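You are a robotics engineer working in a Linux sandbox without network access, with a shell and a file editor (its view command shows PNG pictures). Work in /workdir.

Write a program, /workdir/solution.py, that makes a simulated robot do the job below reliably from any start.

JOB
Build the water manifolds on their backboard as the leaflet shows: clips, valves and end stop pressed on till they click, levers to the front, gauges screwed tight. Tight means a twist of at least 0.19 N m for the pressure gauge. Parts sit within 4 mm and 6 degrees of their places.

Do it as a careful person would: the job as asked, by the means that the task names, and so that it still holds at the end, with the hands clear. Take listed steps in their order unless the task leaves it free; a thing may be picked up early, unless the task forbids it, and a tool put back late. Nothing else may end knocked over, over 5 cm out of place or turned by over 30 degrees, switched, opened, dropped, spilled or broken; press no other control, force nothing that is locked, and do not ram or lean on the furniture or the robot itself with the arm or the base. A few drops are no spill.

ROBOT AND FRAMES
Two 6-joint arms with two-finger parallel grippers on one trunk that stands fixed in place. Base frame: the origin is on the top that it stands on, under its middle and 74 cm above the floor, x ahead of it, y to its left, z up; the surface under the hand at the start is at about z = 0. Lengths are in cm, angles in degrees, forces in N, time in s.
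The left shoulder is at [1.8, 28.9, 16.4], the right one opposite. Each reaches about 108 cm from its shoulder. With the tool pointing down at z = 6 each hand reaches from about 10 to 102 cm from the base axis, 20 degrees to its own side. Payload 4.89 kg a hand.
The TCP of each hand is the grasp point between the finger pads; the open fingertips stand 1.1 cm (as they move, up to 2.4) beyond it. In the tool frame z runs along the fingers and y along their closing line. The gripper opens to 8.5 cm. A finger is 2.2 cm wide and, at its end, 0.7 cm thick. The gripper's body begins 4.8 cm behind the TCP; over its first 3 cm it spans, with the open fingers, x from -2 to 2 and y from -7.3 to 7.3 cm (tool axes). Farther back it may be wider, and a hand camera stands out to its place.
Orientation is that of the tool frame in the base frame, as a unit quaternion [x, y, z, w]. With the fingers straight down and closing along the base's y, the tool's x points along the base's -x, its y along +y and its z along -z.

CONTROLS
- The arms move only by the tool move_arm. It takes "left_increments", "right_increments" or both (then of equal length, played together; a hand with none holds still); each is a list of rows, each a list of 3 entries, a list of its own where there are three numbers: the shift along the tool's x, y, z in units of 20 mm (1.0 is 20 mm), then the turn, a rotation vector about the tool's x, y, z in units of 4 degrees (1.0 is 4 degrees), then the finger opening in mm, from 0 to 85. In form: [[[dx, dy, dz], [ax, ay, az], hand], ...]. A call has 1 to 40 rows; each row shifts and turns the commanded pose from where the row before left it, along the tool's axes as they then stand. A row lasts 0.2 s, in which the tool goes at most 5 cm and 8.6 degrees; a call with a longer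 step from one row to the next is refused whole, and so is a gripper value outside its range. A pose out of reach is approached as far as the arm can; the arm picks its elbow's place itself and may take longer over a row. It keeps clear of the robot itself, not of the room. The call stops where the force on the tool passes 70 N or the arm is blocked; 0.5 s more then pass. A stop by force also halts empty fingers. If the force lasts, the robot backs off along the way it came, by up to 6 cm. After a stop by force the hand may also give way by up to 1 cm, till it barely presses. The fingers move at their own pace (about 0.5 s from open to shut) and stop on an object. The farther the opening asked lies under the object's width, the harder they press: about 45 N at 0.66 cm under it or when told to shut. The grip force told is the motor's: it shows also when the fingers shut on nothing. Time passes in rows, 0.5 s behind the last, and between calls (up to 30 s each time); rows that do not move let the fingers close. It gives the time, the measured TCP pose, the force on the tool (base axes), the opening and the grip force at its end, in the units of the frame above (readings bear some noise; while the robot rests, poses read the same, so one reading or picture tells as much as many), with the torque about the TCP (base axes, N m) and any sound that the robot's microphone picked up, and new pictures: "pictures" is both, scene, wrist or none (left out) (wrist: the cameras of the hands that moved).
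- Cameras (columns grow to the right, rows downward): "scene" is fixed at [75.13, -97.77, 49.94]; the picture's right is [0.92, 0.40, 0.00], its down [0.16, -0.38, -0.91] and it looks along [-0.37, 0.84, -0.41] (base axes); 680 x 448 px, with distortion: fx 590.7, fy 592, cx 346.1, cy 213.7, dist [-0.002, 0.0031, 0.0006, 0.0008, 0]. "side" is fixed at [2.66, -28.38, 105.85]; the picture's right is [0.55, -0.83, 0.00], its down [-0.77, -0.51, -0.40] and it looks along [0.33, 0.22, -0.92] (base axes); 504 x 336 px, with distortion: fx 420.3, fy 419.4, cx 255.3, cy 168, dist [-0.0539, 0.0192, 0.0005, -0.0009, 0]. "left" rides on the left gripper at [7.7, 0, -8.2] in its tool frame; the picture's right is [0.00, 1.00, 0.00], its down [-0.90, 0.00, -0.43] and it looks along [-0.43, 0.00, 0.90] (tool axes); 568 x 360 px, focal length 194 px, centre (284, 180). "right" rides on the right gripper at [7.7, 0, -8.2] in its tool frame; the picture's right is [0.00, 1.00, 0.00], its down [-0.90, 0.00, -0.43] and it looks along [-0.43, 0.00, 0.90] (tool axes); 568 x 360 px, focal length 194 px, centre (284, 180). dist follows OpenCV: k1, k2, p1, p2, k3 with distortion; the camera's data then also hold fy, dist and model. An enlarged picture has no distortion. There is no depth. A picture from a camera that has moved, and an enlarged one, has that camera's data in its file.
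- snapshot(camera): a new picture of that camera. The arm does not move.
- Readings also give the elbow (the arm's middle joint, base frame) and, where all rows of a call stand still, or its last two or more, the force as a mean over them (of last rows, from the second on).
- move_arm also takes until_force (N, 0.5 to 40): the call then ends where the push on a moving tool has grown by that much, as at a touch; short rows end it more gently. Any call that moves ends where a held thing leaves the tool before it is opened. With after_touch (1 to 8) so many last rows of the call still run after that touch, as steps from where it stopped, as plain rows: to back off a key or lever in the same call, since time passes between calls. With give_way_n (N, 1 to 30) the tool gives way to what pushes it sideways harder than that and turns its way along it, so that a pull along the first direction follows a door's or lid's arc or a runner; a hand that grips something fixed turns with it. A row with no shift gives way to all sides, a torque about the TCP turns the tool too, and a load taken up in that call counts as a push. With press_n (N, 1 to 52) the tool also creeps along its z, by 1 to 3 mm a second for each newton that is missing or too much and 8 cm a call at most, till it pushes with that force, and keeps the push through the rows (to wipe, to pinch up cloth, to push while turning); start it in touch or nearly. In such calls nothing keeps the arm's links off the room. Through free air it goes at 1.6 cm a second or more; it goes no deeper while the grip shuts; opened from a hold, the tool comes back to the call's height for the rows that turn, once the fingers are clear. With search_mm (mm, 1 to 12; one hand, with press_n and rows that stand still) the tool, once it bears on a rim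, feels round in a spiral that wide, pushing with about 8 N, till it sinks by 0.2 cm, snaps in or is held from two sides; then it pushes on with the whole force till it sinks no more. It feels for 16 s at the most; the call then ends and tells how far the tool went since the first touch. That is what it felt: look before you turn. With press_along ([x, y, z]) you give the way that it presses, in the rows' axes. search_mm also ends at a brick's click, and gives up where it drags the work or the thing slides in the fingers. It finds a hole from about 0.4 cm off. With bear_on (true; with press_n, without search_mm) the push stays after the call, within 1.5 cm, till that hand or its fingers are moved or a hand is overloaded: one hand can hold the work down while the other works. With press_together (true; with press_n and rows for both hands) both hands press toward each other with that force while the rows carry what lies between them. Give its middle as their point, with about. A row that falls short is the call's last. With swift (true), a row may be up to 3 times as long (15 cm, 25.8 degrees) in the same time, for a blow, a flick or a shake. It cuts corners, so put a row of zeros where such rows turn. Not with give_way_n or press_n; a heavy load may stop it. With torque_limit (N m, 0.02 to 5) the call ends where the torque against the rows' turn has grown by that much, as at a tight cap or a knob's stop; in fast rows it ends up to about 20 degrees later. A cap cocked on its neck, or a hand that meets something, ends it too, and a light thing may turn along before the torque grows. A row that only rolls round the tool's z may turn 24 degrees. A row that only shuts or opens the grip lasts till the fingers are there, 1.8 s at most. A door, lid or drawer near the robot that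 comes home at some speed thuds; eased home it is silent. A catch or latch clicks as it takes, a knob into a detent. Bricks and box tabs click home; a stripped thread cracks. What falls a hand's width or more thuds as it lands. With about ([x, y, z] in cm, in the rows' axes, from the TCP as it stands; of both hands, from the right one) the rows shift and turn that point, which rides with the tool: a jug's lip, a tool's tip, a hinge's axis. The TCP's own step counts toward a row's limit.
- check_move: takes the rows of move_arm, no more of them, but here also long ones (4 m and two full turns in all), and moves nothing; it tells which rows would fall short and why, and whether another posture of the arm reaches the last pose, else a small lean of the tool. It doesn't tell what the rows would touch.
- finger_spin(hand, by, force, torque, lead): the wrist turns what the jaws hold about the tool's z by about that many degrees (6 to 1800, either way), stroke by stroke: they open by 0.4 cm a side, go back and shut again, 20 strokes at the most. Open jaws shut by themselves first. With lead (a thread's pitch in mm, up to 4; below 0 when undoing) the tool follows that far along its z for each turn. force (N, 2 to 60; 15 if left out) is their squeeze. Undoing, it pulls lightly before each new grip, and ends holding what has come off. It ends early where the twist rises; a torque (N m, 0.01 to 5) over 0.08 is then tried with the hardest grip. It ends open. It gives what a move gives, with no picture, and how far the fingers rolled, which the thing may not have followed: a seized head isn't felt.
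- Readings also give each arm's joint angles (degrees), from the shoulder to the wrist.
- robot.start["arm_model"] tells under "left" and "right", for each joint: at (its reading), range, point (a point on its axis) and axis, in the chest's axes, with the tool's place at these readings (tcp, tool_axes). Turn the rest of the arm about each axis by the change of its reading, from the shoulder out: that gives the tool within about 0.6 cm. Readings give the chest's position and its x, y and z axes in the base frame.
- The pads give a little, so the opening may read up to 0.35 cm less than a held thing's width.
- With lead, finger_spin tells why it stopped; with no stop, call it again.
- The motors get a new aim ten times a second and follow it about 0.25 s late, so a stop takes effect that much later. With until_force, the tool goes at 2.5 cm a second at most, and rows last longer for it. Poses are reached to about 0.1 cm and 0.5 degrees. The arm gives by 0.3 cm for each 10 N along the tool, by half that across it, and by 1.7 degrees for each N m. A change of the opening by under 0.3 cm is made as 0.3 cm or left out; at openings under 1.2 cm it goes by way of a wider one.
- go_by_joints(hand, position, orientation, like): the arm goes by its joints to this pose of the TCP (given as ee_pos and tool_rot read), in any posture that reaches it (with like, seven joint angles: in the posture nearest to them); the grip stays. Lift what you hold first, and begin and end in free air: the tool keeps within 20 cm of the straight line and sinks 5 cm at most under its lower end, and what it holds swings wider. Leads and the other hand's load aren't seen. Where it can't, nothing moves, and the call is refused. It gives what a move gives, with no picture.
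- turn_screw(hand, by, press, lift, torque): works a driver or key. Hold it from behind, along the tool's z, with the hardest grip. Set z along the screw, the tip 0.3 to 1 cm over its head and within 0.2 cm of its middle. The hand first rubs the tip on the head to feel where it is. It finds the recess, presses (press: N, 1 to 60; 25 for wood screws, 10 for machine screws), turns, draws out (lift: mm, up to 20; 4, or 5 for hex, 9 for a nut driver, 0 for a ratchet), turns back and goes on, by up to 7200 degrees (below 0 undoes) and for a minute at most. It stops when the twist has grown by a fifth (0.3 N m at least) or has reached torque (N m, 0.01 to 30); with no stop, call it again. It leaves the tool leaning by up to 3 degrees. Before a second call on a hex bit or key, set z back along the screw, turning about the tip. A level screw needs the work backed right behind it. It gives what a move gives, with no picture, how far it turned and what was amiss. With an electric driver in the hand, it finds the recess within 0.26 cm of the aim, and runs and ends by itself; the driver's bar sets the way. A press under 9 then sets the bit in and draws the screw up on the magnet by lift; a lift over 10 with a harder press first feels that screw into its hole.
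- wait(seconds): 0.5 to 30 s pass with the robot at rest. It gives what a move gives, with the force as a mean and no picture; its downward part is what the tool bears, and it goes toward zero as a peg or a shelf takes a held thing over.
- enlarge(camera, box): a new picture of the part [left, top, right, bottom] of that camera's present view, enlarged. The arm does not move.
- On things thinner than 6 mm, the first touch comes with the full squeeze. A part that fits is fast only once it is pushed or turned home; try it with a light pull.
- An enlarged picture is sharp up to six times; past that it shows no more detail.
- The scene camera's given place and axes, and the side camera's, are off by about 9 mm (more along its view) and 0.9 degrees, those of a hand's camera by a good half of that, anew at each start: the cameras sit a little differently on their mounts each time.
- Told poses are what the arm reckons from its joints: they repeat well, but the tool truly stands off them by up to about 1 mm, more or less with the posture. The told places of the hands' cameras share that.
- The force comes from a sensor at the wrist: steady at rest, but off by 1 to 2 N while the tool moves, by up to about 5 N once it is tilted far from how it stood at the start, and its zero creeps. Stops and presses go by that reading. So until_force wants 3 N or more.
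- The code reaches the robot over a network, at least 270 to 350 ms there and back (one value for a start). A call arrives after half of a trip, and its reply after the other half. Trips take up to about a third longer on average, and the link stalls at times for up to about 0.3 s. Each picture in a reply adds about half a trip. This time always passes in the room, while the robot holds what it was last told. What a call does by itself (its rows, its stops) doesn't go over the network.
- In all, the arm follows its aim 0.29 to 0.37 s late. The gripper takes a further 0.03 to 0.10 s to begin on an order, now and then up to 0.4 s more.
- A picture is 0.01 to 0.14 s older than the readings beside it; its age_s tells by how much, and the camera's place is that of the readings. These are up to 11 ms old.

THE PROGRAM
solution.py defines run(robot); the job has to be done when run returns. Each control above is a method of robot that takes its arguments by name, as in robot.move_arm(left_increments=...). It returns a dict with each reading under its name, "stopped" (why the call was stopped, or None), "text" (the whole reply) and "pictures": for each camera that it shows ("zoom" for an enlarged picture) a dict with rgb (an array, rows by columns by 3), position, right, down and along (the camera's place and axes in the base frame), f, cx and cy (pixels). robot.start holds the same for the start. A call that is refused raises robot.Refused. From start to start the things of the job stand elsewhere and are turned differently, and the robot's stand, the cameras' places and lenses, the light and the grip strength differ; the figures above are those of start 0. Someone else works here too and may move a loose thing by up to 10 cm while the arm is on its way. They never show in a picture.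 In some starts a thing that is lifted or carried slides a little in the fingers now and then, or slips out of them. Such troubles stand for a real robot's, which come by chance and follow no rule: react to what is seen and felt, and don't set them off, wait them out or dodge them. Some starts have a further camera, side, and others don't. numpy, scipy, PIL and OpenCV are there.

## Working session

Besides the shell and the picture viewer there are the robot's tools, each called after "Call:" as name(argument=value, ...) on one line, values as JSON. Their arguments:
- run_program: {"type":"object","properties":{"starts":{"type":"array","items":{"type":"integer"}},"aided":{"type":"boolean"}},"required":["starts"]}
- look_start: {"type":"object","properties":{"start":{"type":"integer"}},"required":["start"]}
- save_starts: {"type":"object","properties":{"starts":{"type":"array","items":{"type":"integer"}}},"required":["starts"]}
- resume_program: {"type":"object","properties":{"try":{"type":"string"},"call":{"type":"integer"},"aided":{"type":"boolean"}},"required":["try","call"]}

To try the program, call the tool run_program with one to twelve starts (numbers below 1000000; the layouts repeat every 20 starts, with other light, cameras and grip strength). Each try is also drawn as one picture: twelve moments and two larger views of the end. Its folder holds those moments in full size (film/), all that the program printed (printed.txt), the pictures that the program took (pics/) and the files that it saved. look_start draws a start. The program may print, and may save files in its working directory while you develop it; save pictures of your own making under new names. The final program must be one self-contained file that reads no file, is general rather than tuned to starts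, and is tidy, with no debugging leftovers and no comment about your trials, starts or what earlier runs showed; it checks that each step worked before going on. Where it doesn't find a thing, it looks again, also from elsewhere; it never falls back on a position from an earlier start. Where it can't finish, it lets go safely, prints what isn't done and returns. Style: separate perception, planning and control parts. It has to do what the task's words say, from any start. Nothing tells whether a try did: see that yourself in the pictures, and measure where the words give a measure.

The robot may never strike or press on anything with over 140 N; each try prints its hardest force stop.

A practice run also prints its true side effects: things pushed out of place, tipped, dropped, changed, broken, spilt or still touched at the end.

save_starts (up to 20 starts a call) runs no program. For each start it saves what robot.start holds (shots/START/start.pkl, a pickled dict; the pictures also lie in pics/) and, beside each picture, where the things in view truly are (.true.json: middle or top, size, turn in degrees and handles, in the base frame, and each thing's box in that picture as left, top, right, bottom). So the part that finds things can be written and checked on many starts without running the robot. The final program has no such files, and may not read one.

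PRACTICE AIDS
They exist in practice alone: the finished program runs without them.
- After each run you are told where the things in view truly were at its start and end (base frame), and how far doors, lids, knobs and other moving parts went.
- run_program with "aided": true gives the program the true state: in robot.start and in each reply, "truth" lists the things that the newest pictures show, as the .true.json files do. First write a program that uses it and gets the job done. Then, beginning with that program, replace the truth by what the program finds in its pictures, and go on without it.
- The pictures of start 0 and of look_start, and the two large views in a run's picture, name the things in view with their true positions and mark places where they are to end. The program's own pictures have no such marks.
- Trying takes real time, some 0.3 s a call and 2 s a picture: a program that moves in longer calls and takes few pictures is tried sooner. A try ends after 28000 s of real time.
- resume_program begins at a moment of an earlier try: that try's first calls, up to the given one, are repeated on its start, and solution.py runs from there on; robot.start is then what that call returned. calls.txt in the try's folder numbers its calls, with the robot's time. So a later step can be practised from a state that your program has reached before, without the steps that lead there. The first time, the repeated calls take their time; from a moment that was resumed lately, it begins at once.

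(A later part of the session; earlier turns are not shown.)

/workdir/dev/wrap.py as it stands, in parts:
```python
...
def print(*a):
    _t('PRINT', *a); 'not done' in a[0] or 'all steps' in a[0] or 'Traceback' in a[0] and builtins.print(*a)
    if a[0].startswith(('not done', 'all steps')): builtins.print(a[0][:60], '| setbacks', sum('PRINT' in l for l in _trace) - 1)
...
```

Call:
run_program(starts=[250,251,252,253,254,255,256,257,258,259], aided=false)

```text
start 250: the program ran to its end; ended at 1226 s after 575 calls; force stops 0; side effects: none; picture: runs/047_start250/film.png
truly, at the start (base frame, cm): hot manifold middle [28.6, 14.6, 2.8], turned -92.0 degrees; cold manifold middle [16.4, -1.1, 2.8], turned -109.0 degrees; saddle clip middle [39.4, -16.6, 1.1], turned -100.0 degrees; saddle clip middle [48.0, -26.4, 1.1], turned -97.0 degrees; ball valve middle [39.3, 40.5, 6.0], turned -75.0 degrees; ball valve middle [46.6, 36.2, 6.0], turned -75.0 degrees; ball valve middle [50.9, 43.5, 6.0], turned -75.0 degrees; ball valve middle [40.8, 34.7, 6.0], turned -75.0 degrees; ball valve middle [52.4, 37.7, 6.0], turned -75.0 degrees; end stop middle [45.5, 42.1, 3.3], turned -75.0 degrees; pressure gauge middle [22.0, -31.9, 2.1], turned -100.0 degrees; pressure gauge middle [29.3, -33.9, 2.1], turned -143.0 degrees; manifold leaflet middle [63.0, 7.2, 13.3], turned -89.0 degrees; valve block middle [46.3, 39.2, 1.4], turned -75.0 degrees
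truly, at the end (base frame, cm): hot manifold middle [43.7, 6.2, 5.7], turned -90.0 degrees; cold manifold middle [35.3, 6.4, 5.7], turned -90.0 degrees; saddle clip middle [39.5, 18.5, 7.1], turned -90.0 degrees; saddle clip middle [39.5, -8.5, 7.1], turned -90.0 degrees; ball valve middle [34.8, 9.2, 10.7], turned -90.0 degrees; ball valve middle [34.8, 14.2, 10.7], turned -90.0 degrees; ball valve middle [34.8, 4.2, 10.7], turned -91.0 degrees; ball valve middle [43.3, 14.0, 10.7], turned -90.0 degrees; ball valve middle [43.3, 9.0, 10.7], turned -90.0 degrees; end stop middle [43.7, 4.0, 8.0], turned 168.0 degrees; pressure gauge middle [35.2, -3.1, 8.6], turned -63.0 degrees; pressure gauge middle [43.7, -3.3, 8.6], turned -78.0 degrees; manifold leaflet middle [63.0, 7.2, 13.3], turned -89.0 degrees; valve block middle [46.3, 39.2, 1.4], turned -75.0 degrees
all steps done and checked

start 251: the program ran to its end; ended at 1194 s after 578 calls; force stops 0; side effects: none; picture: runs/047_start251/film.png
truly, at the start (base frame, cm): hot manifold middle [25.7, 2.5, 2.8], turned -95.0 degrees; cold manifold middle [15.0, 7.4, 2.8], turned -86.0 degrees; saddle clip middle [44.3, -18.7, 1.1], turned -92.0 degrees; saddle clip middle [45.8, -25.2, 1.1], turned -81.0 degrees; ball valve middle [25.0, 38.5, 6.0], turned -61.0 degrees; ball valve middle [33.1, 36.1, 6.0], turned -61.0 degrees; ball valve middle [35.5, 44.3, 6.0], turned -61.0 degrees; ball valve middle [27.8, 33.2, 6.0], turned -61.0 degrees; ball valve middle [38.4, 39.0, 6.0], turned -61.0 degrees; end stop middle [30.6, 41.6, 3.3], turned -61.0 degrees; pressure gauge middle [24.1, -37.4, 2.1], turned -57.0 degrees; pressure gauge middle [49.0, -33.8, 2.1], turned -115.0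 degrees; manifold leaflet middle [62.2, 9.3, 13.3], turned -92.0 degrees; valve block middle [32.0, 38.9, 1.4], turned -61.0 degrees
truly, at the end (base frame, cm): hot manifold middle [43.7, 6.2, 5.7], turned -90.0 degrees; cold manifold middle [35.2, 6.3, 5.7], turned -90.0 degrees; saddle clip middle [39.5, 18.5, 7.1], turned -90.0 degrees; saddle clip middle [39.5, -8.5, 7.1], turned -90.0 degrees; ball valve middle [34.8, 9.1, 10.7], turned -89.0 degrees; ball valve middle [34.8, 14.1, 10.7], turned -90.0 degrees; ball valve middle [34.7, 4.2, 10.8], turned -90.0 degrees; ball valve middle [43.3, 14.0, 10.7], turned -90.0 degrees; ball valve middle [43.3, 9.0, 10.7], turned -90.0 degrees; end stop middle [43.7, 4.0, 8.0], turned 150.0 degrees; pressure gauge middle [35.2, -3.2, 8.6], turned -15.0 degrees; pressure gauge middle [43.7, -3.3, 8.6], turned -48.0 degrees; manifold leaflet middle [62.2, 9.3, 13.3], turned -92.0 degrees; valve block middle [32.1, 39.0, 1.4], turned -61.0 degrees
all steps done and checked

start 252: the program ran to its end; ended at 1701 s after 767 calls; force stops 0; side effects: none; picture: runs/047_start252/film.png
truly, at the start (base frame, cm): hot manifold middle [25.9, 4.3, 2.8], turned -90.0 degrees; cold manifold middle [15.1, 3.7, 2.8], turned -78.0 degrees; saddle clip middle [37.2, -18.5, 1.1], turned -68.0 degrees; saddle clip middle [41.4, -28.4, 1.1], turned -105.0 degrees; ball valve middle [27.4, 42.6, 6.0], turned -106.0 degrees; ball valve middle [31.5, 35.2, 6.0], turned -106.0 degrees; ball valve middle [39.0, 39.3, 6.0], turned -106.0 degrees; ball valve middle [25.8, 36.9, 6.0], turned -106.0 degrees; ball valve middle [42.2, 29.3, 1.1], turned -43.0 degrees; end stop middle [33.6, 40.8, 3.3],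 turned -106.0 degrees; pressure gauge middle [25.4, -28.2, 2.1], turned -104.0 degrees; pressure gauge middle [54.0, -30.9, 2.1], turned -107.0 degrees; manifold leaflet middle [62.4, 1.6, 13.3], turned -89.0 degrees; valve block middle [32.8, 37.9, 1.4], turned -106.0 degrees
truly, at the end (base frame, cm): hot manifold middle [43.7, 6.2, 5.7], turned -90.0 degrees; cold manifold middle [35.3, 6.1, 5.7], turned -90.0 degrees; saddle clip middle [39.5, 18.5, 7.1], turned -90.0 degrees; saddle clip middle [39.5, -8.5, 7.1], turned -90.0 degrees; ball valve middle [34.8, 4.0, 10.7], turned -90.0 degrees; ball valve middle [34.8, 13.9, 10.7], turned -90.0 degrees; ball valve middle [34.8, 8.9, 10.7], turned -90.0 degrees; ball valve middle [43.3, 14.0, 10.7], turned -90.0 degrees; ball valve middle [43.3, 9.0, 10.7], turned -90.0 degrees; end stop middle [43.7, 4.0, 8.0], turned 165.0 degrees; pressure gauge middle [35.2, -3.4, 8.6], turned -56.0 degrees; pressure gauge middle [43.8, -3.3, 8.6], turned -51.0 degrees; manifold leaflet middle [62.4, 1.6, 13.3], turned -89.0 degrees
red valve on outlet 2: the fingers didn't get down to the red valve
red valve on outlet 2: the fingers didn't get down to the red valve
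all steps done and checked

start 253: the program ran to its end; ended at 1541 s after 752 calls; force stops 0; side effects: none; picture: runs/047_start253/film.png
truly, at the start (base frame, cm): hot manifold middle [26.3, -18.3, 2.8], turned -41.0 degrees; cold manifold middle [21.0, -23.4, 2.8], turned -41.0 degrees; saddle clip middle [49.0, -36.4, 1.1], turned -60.0 degrees; saddle clip middle [61.8, -33.7, 1.1], turned -49.0 degrees; ball valve middle [11.9, 12.1, 6.0], turned -27.0 degrees; ball valve middle [20.0, 14.8, 6.0], turned -27.0 degrees; ball valve middle [17.3, 22.9, 6.0], turned -27.0 degrees; ball valve middle [17.3, 9.4, 6.0], turned -27.0 degrees; ball valve middle [22.6, 20.2, 6.0], turned -27.0 degrees; end stop middle [14.8, 17.9, 3.3], turned -27.0 degrees; pressure gauge middle [56.7, -48.4, 2.1], turned -10.0 degrees; pressure gauge middle [68.0, -36.2, 2.1], turned -79.0 degrees; manifold leaflet middle [55.0, 3.7, 13.3], turned -43.0 degrees; valve block middle [17.5, 16.5, 1.4], turned -27.0 degrees
truly, at the end (base frame, cm): hot manifold middle [40.7, -7.1, 5.7], turned -45.0 degrees; cold manifold middle [34.8, -13.2, 5.7], turned -45.0 degrees; saddle clip middle [29.0, -1.4, 7.1], turned -45.0 degrees; saddle clip middle [48.1, -20.5, 7.1], turned -45.0 degrees; ball valve middle [29.0, -8.0, 10.7], turned -45.0 degrees; ball valve middle [36.0, -15.1, 10.7], turned -45.0 degrees; ball valve middle [32.5, -11.5, 10.7], turned -45.0 degrees; ball valve middle [34.8, -1.8, 10.7], turned -45.0 degrees; ball valve middle [38.4, -5.4, 10.7], turned -45.0 degrees; end stop middle [42.2, -8.6, 8.0], turned -1.0 degrees; pressure gauge middle [41.5, -19.9, 8.6], turned 18.0 degrees; pressure gauge middle [47.4, -13.8, 8.6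], turned -51.0 degrees; manifold leaflet middle [55.0, 3.7, 13.3], turned -43.0 degrees; valve block middle [17.5, 16.5, 1.4], turned -27.0 degrees
cold manifold: the cold manifold slipped out of the fingers
blue valve on outlet 1: the blue valve slipped out of the fingers
gauge on the cold manifold: the gauge slipped out of the fingers
all steps done and checked

start 254: the program ran to its end; ended at 1559 s after 703 calls; force stops 0; side effects: none; picture: runs/047_start254/film.png
truly, at the start (base frame, cm): hot manifold middle [30.6, -18.2, 2.8], turned -44.0 degrees; cold manifold middle [18.5, -26.3, 2.8], turned -46.0 degrees; saddle clip middle [44.2, -36.8, 1.1], turned -57.0 degrees; saddle clip middle [61.2, -29.7, 1.1], turned -34.0 degrees; ball valve middle [6.0, 9.7, 6.0], turned -45.0 degrees; ball valve middle [14.5, 9.7, 6.0], turned -45.0 degrees; ball valve middle [14.6, 18.2, 6.0], turned -45.0 degrees; ball valve middle [12.3, 3.6, 3.0], turned -44.0 degrees; ball valve middle [18.8, 13.9, 6.0], turned -45.0 degrees; end stop middle [10.6, 14.3, 3.3], turned -45.0 degrees; pressure gauge middle [60.1, -44.3, 2.1], turned 160.0 degrees; pressure gauge middle [71.8, -37.6, 2.1], turned -56.0 degrees; manifold leaflet middle [54.8, 0.0, 13.3], turned -43.0 degrees; valve block middle [12.7, 12.1, 1.4], turned -45.0 degrees
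truly, at the end (base frame, cm): hot manifold middle [40.8, -7.2, 5.7], turned -45.0 degrees; cold manifold middle [34.7, -13.2, 5.7], turned -45.0 degrees; saddle clip middle [29.0, -1.4, 7.1], turned -45.0 degrees; saddle clip middle [48.1, -20.5, 7.1], turned -45.0 degrees; ball valve middle [32.4, -11.5, 10.7], turned -45.0 degrees; ball valve middle [28.9, -8.0, 10.7], turned -45.0 degrees; ball valve middle [36.0, -15.1, 10.7], turned -45.0 degrees; ball valve middle [38.5, -5.6, 10.7], turned -45.0 degrees; ball valve middle [35.0, -2.0, 10.7], turned -46.0 degrees; end stop middle [42.4, -8.8, 8.0], turned 0.0 degrees; pressure gauge middle [47.5, -14.0, 8.6], turned -148.0 degrees; pressure gauge middle [41.4, -19.9, 8.6], turned -32.0 degrees; manifold leaflet middle [54.8, 0.0, 13.3], turned -43.0 degrees; valve block middle [12.7, 12.1, 1.4], turned -45.0 degrees
cold manifold: the cold manifold slipped out of the fingers
red valve on outlet 2: the red valve slipped out of the fingers
red valve on outlet 2: the red valve has swung in the fingers
all steps done and checked

start 255: the program ran to its end; ended at 1166 s after 565 calls; force stops 0; side effects: none; picture: runs/047_start255/film.png
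truly, at the start (base frame, cm): hot manifold middle [27.1, 2.0, 2.8], turned -92.0 degrees; cold manifold middle [15.0, 6.3, 2.8], turned 102.0 degrees; saddle clip middle [36.4, -19.8, 1.1], turned -90.0 degrees; saddle clip middle [33.3, -24.0, 1.1], turned -91.0 degrees; ball valve middle [38.1, 39.5, 6.0], turned -69.0 degrees; ball valve middle [45.9, 36.0, 6.0], turned -69.0 degrees; ball valve middle [49.3, 43.8, 6.0], turned -69.0 degrees; ball valve middle [40.3, 33.9, 6.0], turned -69.0 degrees; ball valve middle [51.5, 38.1, 6.0], turned -69.0 degrees; end stop middle [44.1, 41.8, 3.3], turned -69.0 degrees; pressure gauge middle [23.9, -29.8, 2.1], turned -106.0 degrees; pressure gauge middle [41.0, -35.8, 2.1], turned -118.0 degrees; manifold leaflet middle [60.1, -6.6, 13.3], turned -96.0 degrees; valve block middle [45.2, 39.0, 1.4], turned -69.0 degrees
truly, at the end (base frame, cm): hot manifold middle [43.8, 6.2, 5.7], turned -90.0 degrees; cold manifold middle [35.3, 6.1, 5.7], turned -90.0 degrees; saddle clip middle [39.5, 18.5, 7.1], turned -90.0 degrees; saddle clip middle [39.5, -8.5, 7.1], turned -90.0 degrees; ball valve middle [34.8, 8.9, 10.7], turned -91.0 degrees; ball valve middle [34.8, 13.9, 10.8], turned -90.0 degrees; ball valve middle [34.8, 3.9, 10.7], turned -90.0 degrees; ball valve middle [43.3, 14.0, 10.7], turned -91.0 degrees; ball valve middle [43.3, 9.0, 10.7], turned -90.0 degrees; end stop middle [43.7, 4.0, 8.0], turned 173.0 degrees; pressure gauge middle [35.2, -3.4, 8.6], turned -66.0 degrees; pressure gauge middle [43.7, -3.3, 8.6], turned -63.0 degrees; manifold leaflet middle [60.1, -6.6, 13.3], turned -96.0 degrees; valve block middle [45.2, 39.0, 1.4], turned -69.0 degrees
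all steps done and checked

start 256: the program ran to its end; ended at 1240 s after 562 calls; force stops 0; side effects: none; picture: runs/047_start256/film.png
truly, at the start (base frame, cm): hot manifold middle [29.9, -18.6, 2.8], turned -49.0 degrees; cold manifold middle [12.6, -19.7, 2.8], turned -23.0 degrees; saddle clip middle [50.7, -30.3, 1.1], turned 135.0 degrees; saddle clip middle [61.5, -29.3, 1.1], turned -68.0 degrees; ball valve middle [8.6, 10.0, 6.0], turned -51.0 degrees; ball valve middle [17.0, 9.2, 6.0], turned -51.0 degrees; ball valve middle [17.9, 17.6, 6.0], turned -51.0 degrees; ball valve middle [12.4, 5.4, 6.0], turned -51.0 degrees; ball valve middle [21.7, 13.0, 6.0], turned -51.0 degrees; end stop middle [13.6, 14.1, 3.3], turned -51.0 degrees; pressure gauge middle [55.0, -48.2, 2.1], turned -65.0 degrees; pressure gauge middle [69.7, -20.7, 2.1], turned -53.0 degrees; manifold leaflet middle [53.1, 4.3, 13.3], turned -39.0 degrees; valve block middle [15.5, 11.8, 1.4], turned -51.0 degrees
truly, at the end (base frame, cm): hot manifold middle [37.1, -3.6, 5.7], turned -45.0 degrees; cold manifold middle [31.1, -9.6, 5.7], turned -45.0 degrees; saddle clip middle [25.5, 2.1, 7.1], turned 135.0 degrees; saddle clip middle [44.5, -17.0, 7.1], turned -45.0 degrees; ball valve middle [28.9, -7.9, 10.7], turned -45.0 degrees; ball valve middle [25.3, -4.3, 10.7], turned -45.0 degrees; ball valve middle [32.4, -11.4, 10.7], turned -45.0 degrees; ball valve middle [34.8, -2.0, 10.7], turned -45.0 degrees; ball valve middle [31.3, 1.6, 10.8], turned -45.0 degrees; end stop middle [38.7, -5.2, 8.0], turned -73.0 degrees; pressure gauge middle [37.8, -16.3, 8.6], turned -38.0 degrees; pressure gauge middle [43.9, -10.4, 8.6], turned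 -31.0 degrees; manifold leaflet middle [53.1, 4.3, 13.3], turned -39.0 degrees; valve block middle [15.5, 11.8, 1.4], turned -51.0 degrees
all steps done and checked

start 257: the program ran to its end; ended at 1608 s after 676 calls; force stops 0; side effects: none; picture: runs/047_start257/film.png
truly, at the start (base frame, cm): hot manifold middle [26.7, 6.4, 2.8], turned -93.0 degrees; cold manifold middle [16.5, 8.4, 2.8], turned -86.0 degrees; saddle clip middle [27.7, -19.2, 1.1], turned -107.0 degrees; saddle clip middle [37.7, -28.8, 1.1], turned -106.0 degrees; ball valve middle [40.5, 37.5, 6.0], turned -55.0 degrees; ball valve middle [48.8, 35.9, 6.0], turned -55.0 degrees; ball valve middle [51.0, 41.5, 3.0], turned 112.0 degrees; ball valve middle [43.4, 29.9, 3.0], turned -109.0 degrees; ball valve middle [53.8, 39.3, 6.0], turned -55.0 degrees; end stop middle [45.8, 41.1, 3.3], turned -55.0 degrees; pressure gauge middle [24.1, -34.9, 2.1], turned -110.0 degrees; pressure gauge middle [47.3, -37.4, 2.1], turned -110.0 degrees; manifold leaflet middle [60.2, -2.6, 13.3], turned -98.0 degrees; valve block middle [47.5, 38.7, 1.4], turned -55.0 degrees
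truly, at the end (base frame, cm): hot manifold middle [43.7, 6.3, 5.7], turned -90.0 degrees; cold manifold middle [35.3, 6.4, 5.7], turned -90.0 degrees; saddle clip middle [39.5, 18.5, 7.1], turned -90.0 degrees; saddle clip middle [39.5, -8.5, 7.1], turned -90.0 degrees; ball valve middle [34.8, 14.2, 10.7], turned -90.0 degrees; ball valve middle [34.8, 9.2, 10.7], turned -90.0 degrees; ball valve middle [34.8, 4.2, 10.7], turned -90.0 degrees; ball valve middle [43.3, 9.1, 10.7], turned -90.0 degrees; ball valve middle [43.2, 14.0, 10.7], turned -90.0 degrees; end stop middle [43.7, 4.1, 8.0], turned -118.0 degrees; pressure gauge middle [35.2, -3.1, 8.6], turned -68.0 degrees; pressure gauge middle [43.7, -3.2, 8.6], turned -44.0 degrees; manifold leaflet middle [60.2, -2.6, 13.3], turned -98.0 degrees; valve block middle [47.5, 38.7, 1.4], turned -55.0 degrees
right clip: the fingers didn't shut on the clip
right clip: the clip isn't where it was
blue valve on outlet 3: the blue valve has swung in the fingers
all steps done and checked

start 258: the program ran to its end; ended at 1453 s after 639 calls; force stops 0; side effects: none; picture: runs/047_start258/film.png
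truly, at the start (base frame, cm): hot manifold middle [24.4, -14.6, 2.8], turned -53.0 degrees; cold manifold middle [26.0, -30.3, 2.8], turned -44.0 degrees; saddle clip middle [54.7, -30.0, 1.1], turned -48.0 degrees; saddle clip middle [55.9, -36.2, 1.1], turned -54.0 degrees; ball valve middle [5.8, 8.4, 6.0], turned -34.0 degrees; ball valve middle [14.1, 9.9, 6.0], turned -34.0 degrees; ball valve middle [12.5, 18.3, 6.0], turned -34.0 degrees; ball valve middle [10.7, 5.0, 6.0], turned -34.0 degrees; ball valve middle [17.5, 14.9, 6.0], turned -34.0 degrees; end stop middle [9.4, 13.7, 3.3], turned -34.0 degrees; pressure gauge middle [62.0, -42.2, 2.1], turned -34.0 degrees; pressure gauge middle [72.8, -34.1, 2.1], turned -83.0 degrees; manifold leaflet middle [61.6, -5.0, 13.3], turned -53.0 degrees
truly, at the end (base frame, cm): hot manifold middle [40.7, -7.2, 5.7], turned -45.0 degrees; cold manifold middle [34.6, -13.0, 5.7], turned -45.0 degrees; saddle clip middle [29.0, -1.4, 7.1], turned -45.0 degrees; saddle clip middle [48.1, -20.5, 7.1], turned -45.0 degrees; ball valve middle [32.3, -11.4, 10.7], turned -46.0 degrees; ball valve middle [28.8, -7.8, 10.7], turned -45.0 degrees; ball valve middle [35.8, -14.9, 10.7], turned -46.0 degrees; ball valve middle [38.4, -5.6, 10.7], turned -45.0 degrees; ball valve middle [34.9, -2.0, 10.7], turned -45.0 degrees; end stop middle [42.3, -8.8, 8.0], turned 7.0 degrees; pressure gauge middle [47.5, -13.9, 8.6], turned 11.0 degrees; pressure gauge middle [41.3, -19.8, 8.6], turned -61.0 degrees; manifold leaflet middle [61.6, -5.0, 13.3], turned -53.0 degrees; valve block middle [11.9, 12.0, 1.4], turned -34.0 degrees
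cold manifold: the cold manifold slipped out of the fingers
all steps done and checked

start 259: the program ran to its end; ended at 1488 s after 644 calls; force stops 0; side effects: none; picture: runs/047_start259/film.png
truly, at the start (base frame, cm): hot manifold middle [21.6, -12.1, 2.8], turned -52.0 degrees; cold manifold middle [18.6, -24.0, 2.8], turned -48.0 degrees; saddle clip middle [56.1, -26.0, 1.1], turned -36.0 degrees; saddle clip middle [59.6, -34.2, 1.1], turned -54.0 degrees; ball valve middle [12.2, 10.7, 6.0], turned -26.0 degrees; ball valve middle [20.3, 13.4, 6.0], turned -26.0 degrees; ball valve middle [17.5, 21.5, 6.0], turned -26.0 degrees; ball valve middle [19.8, 5.9, 3.0], turned -21.0 degrees; ball valve middle [22.9, 18.8, 6.0], turned -26.0 degrees; end stop middle [15.1, 16.5, 3.3], turned -26.0 degrees; pressure gauge middle [49.0, -45.6, 2.1], turned -76.0 degrees; pressure gauge middle [73.0, -30.5, 2.1], turned -63.0 degrees; manifold leaflet middle [55.4, 3.6, 13.3], turned -45.0 degrees; valve block middle [17.8, 15.2, 1.4], turned -26.0 degrees
truly, at the end (base frame, cm): hot manifold middle [40.7, -7.1, 5.7], turned -45.0 degrees; cold manifold middle [34.7, -13.2, 5.7], turned -45.0 degrees; saddle clip middle [29.0, -1.4, 7.1], turned -45.0 degrees; saddle clip middle [48.1, -20.5, 7.1], turned -45.0 degrees; ball valve middle [32.4, -11.5, 10.7], turned -45.0 degrees; ball valve middle [28.9, -7.9, 10.7], turned -45.0 degrees; ball valve middle [36.0, -15.0, 10.7], turned -45.0 degrees; ball valve middle [38.4, -5.4, 10.7], turned -45.0 degrees; ball valve middle [34.9, -1.9, 10.7], turned -45.0 degrees; end stop middle [42.2, -8.6, 8.0], turned -5.0 degrees; pressure gauge middle [41.4, -19.9, 8.6], turned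 -43.0 degrees; pressure gauge middle [47.4, -13.8, 8.6], turned -24.0 degrees; manifold leaflet middle [55.4, 3.6, 13.3], turned -45.0 degrees; valve block middle [17.8, 15.2, 1.4], turned -26.0 degrees
gauge on the cold manifold: the fingers didn't shut on the gauge
gauge on the cold manifold: the gauge isn't where it was
all steps done and checked
```

```bash
cd /workdir
for r in runs/046_start* runs/047_start*; do cmp -s solution.py $r/solution.py || echo "differs $r"; done; echo "same-file check done"
grep -n -i -E "dev only|pickle|truth|np\.save|imwrite|[^_a-z]open\(|trial|start [0-9]" solution.py; grep -n "^import\|^from\|print(" solution.py
for k in "slipped out" "has swung" "didn't shut\|didn't get down" "all steps done" "not done"; do echo "$k: $(cat runs/04[67]_start*/printed.txt | grep -c "$k") times in $(grep -l "$k" runs/04[67]_start*/printed.txt | wc -l) tries"; done
```

```text
same-file check done
13:import itertools
14:from dataclasses import dataclass, field
15:from functools import cached_property, lru_cache
17:import cv2
18:import numpy as np
19:from scipy.spatial import ConvexHull, cKDTree
20:from scipy.spatial.distance import cdist
21:from scipy.spatial.transform import Rotation
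1857:                print(setback)
2328:                print(f"{step.name}: {setback}")
2339:        print(f"stopped: {reason}")
2341:    print("not done: " + ", ".join(undone) if undone else "all steps done and checked")
slipped out: 11 times in 6 tries
has swung: 2 times in 2 tries
didn't shut\|didn't get down: 7 times in 6 tries
all steps done: 20 times in 20 tries
not done: 0 times in 0 tries
```

View /workdir/runs/047_start253/film.png

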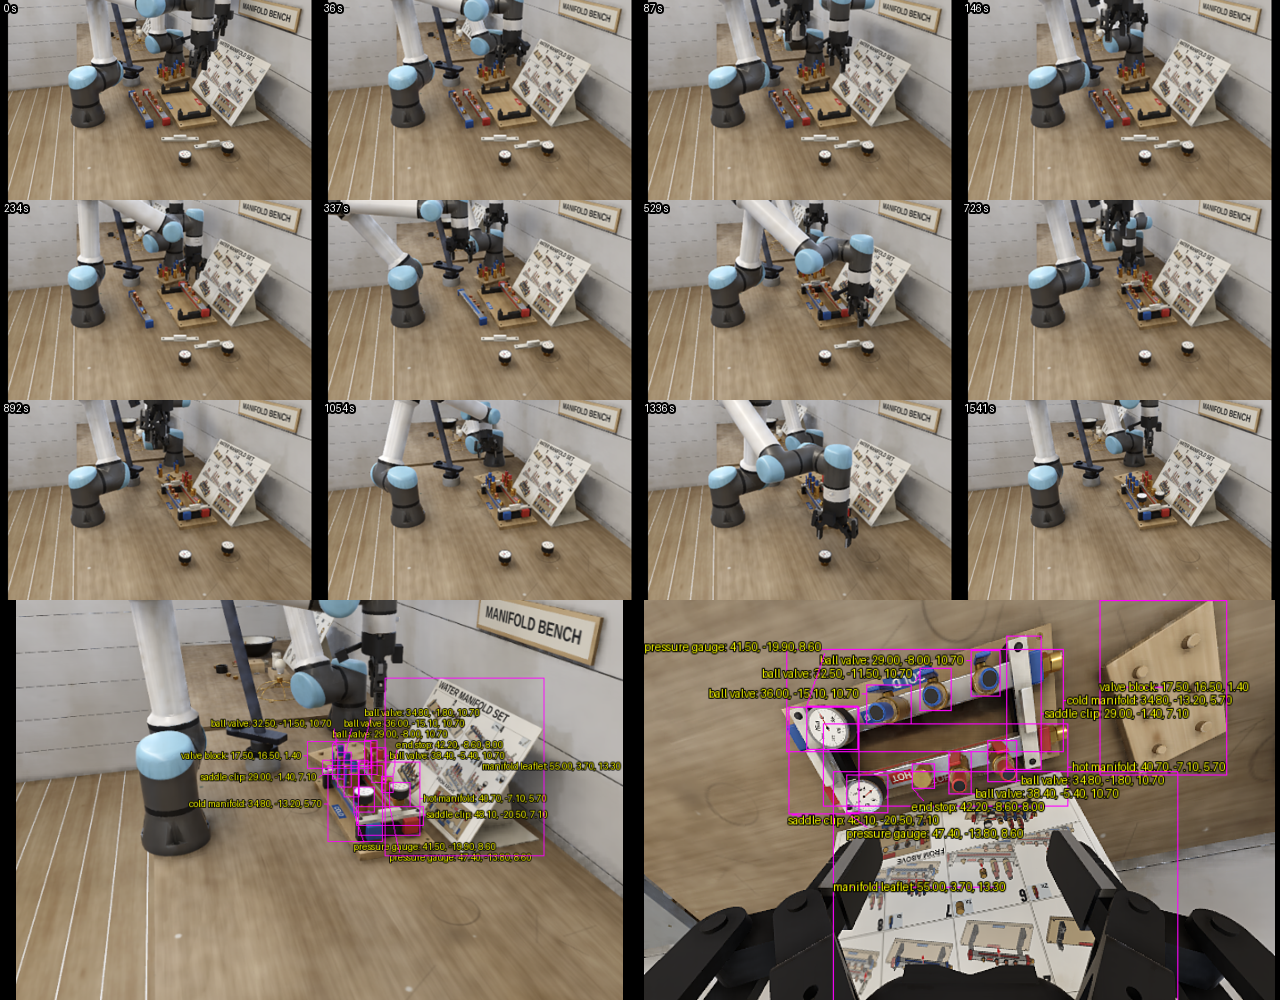

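```bash
cd /workdir && python3 -c "import ast;ast.parse(open('solution.py').read());print('parses')" && wc -l solution.py && md5sum solution.py runs/047_start253/solution.py 2>/dev/null; grep -nE "open\(|pickle|np\.load|imread|imwrite|truth" solution.py | head; ls runs | tail -20
```

```text
parses
2341 solution.py
780d308f29545dee0d138eca31441b46  solution.py
780d308f29545dee0d138eca31441b46  runs/047_start253/solution.py
2287:                self.reopen(step)
2289:    def reopen(self, step):
2305:        self.reopen(step)
046_start240
046_start241
046_start242
046_start243
046_start244
046_start245
046_start246
046_start247
046_start248
046_start249
047_start250
047_start251
047_start252
047_start253
047_start254
047_start255
047_start256
047_start257
047_start258
047_start259
```

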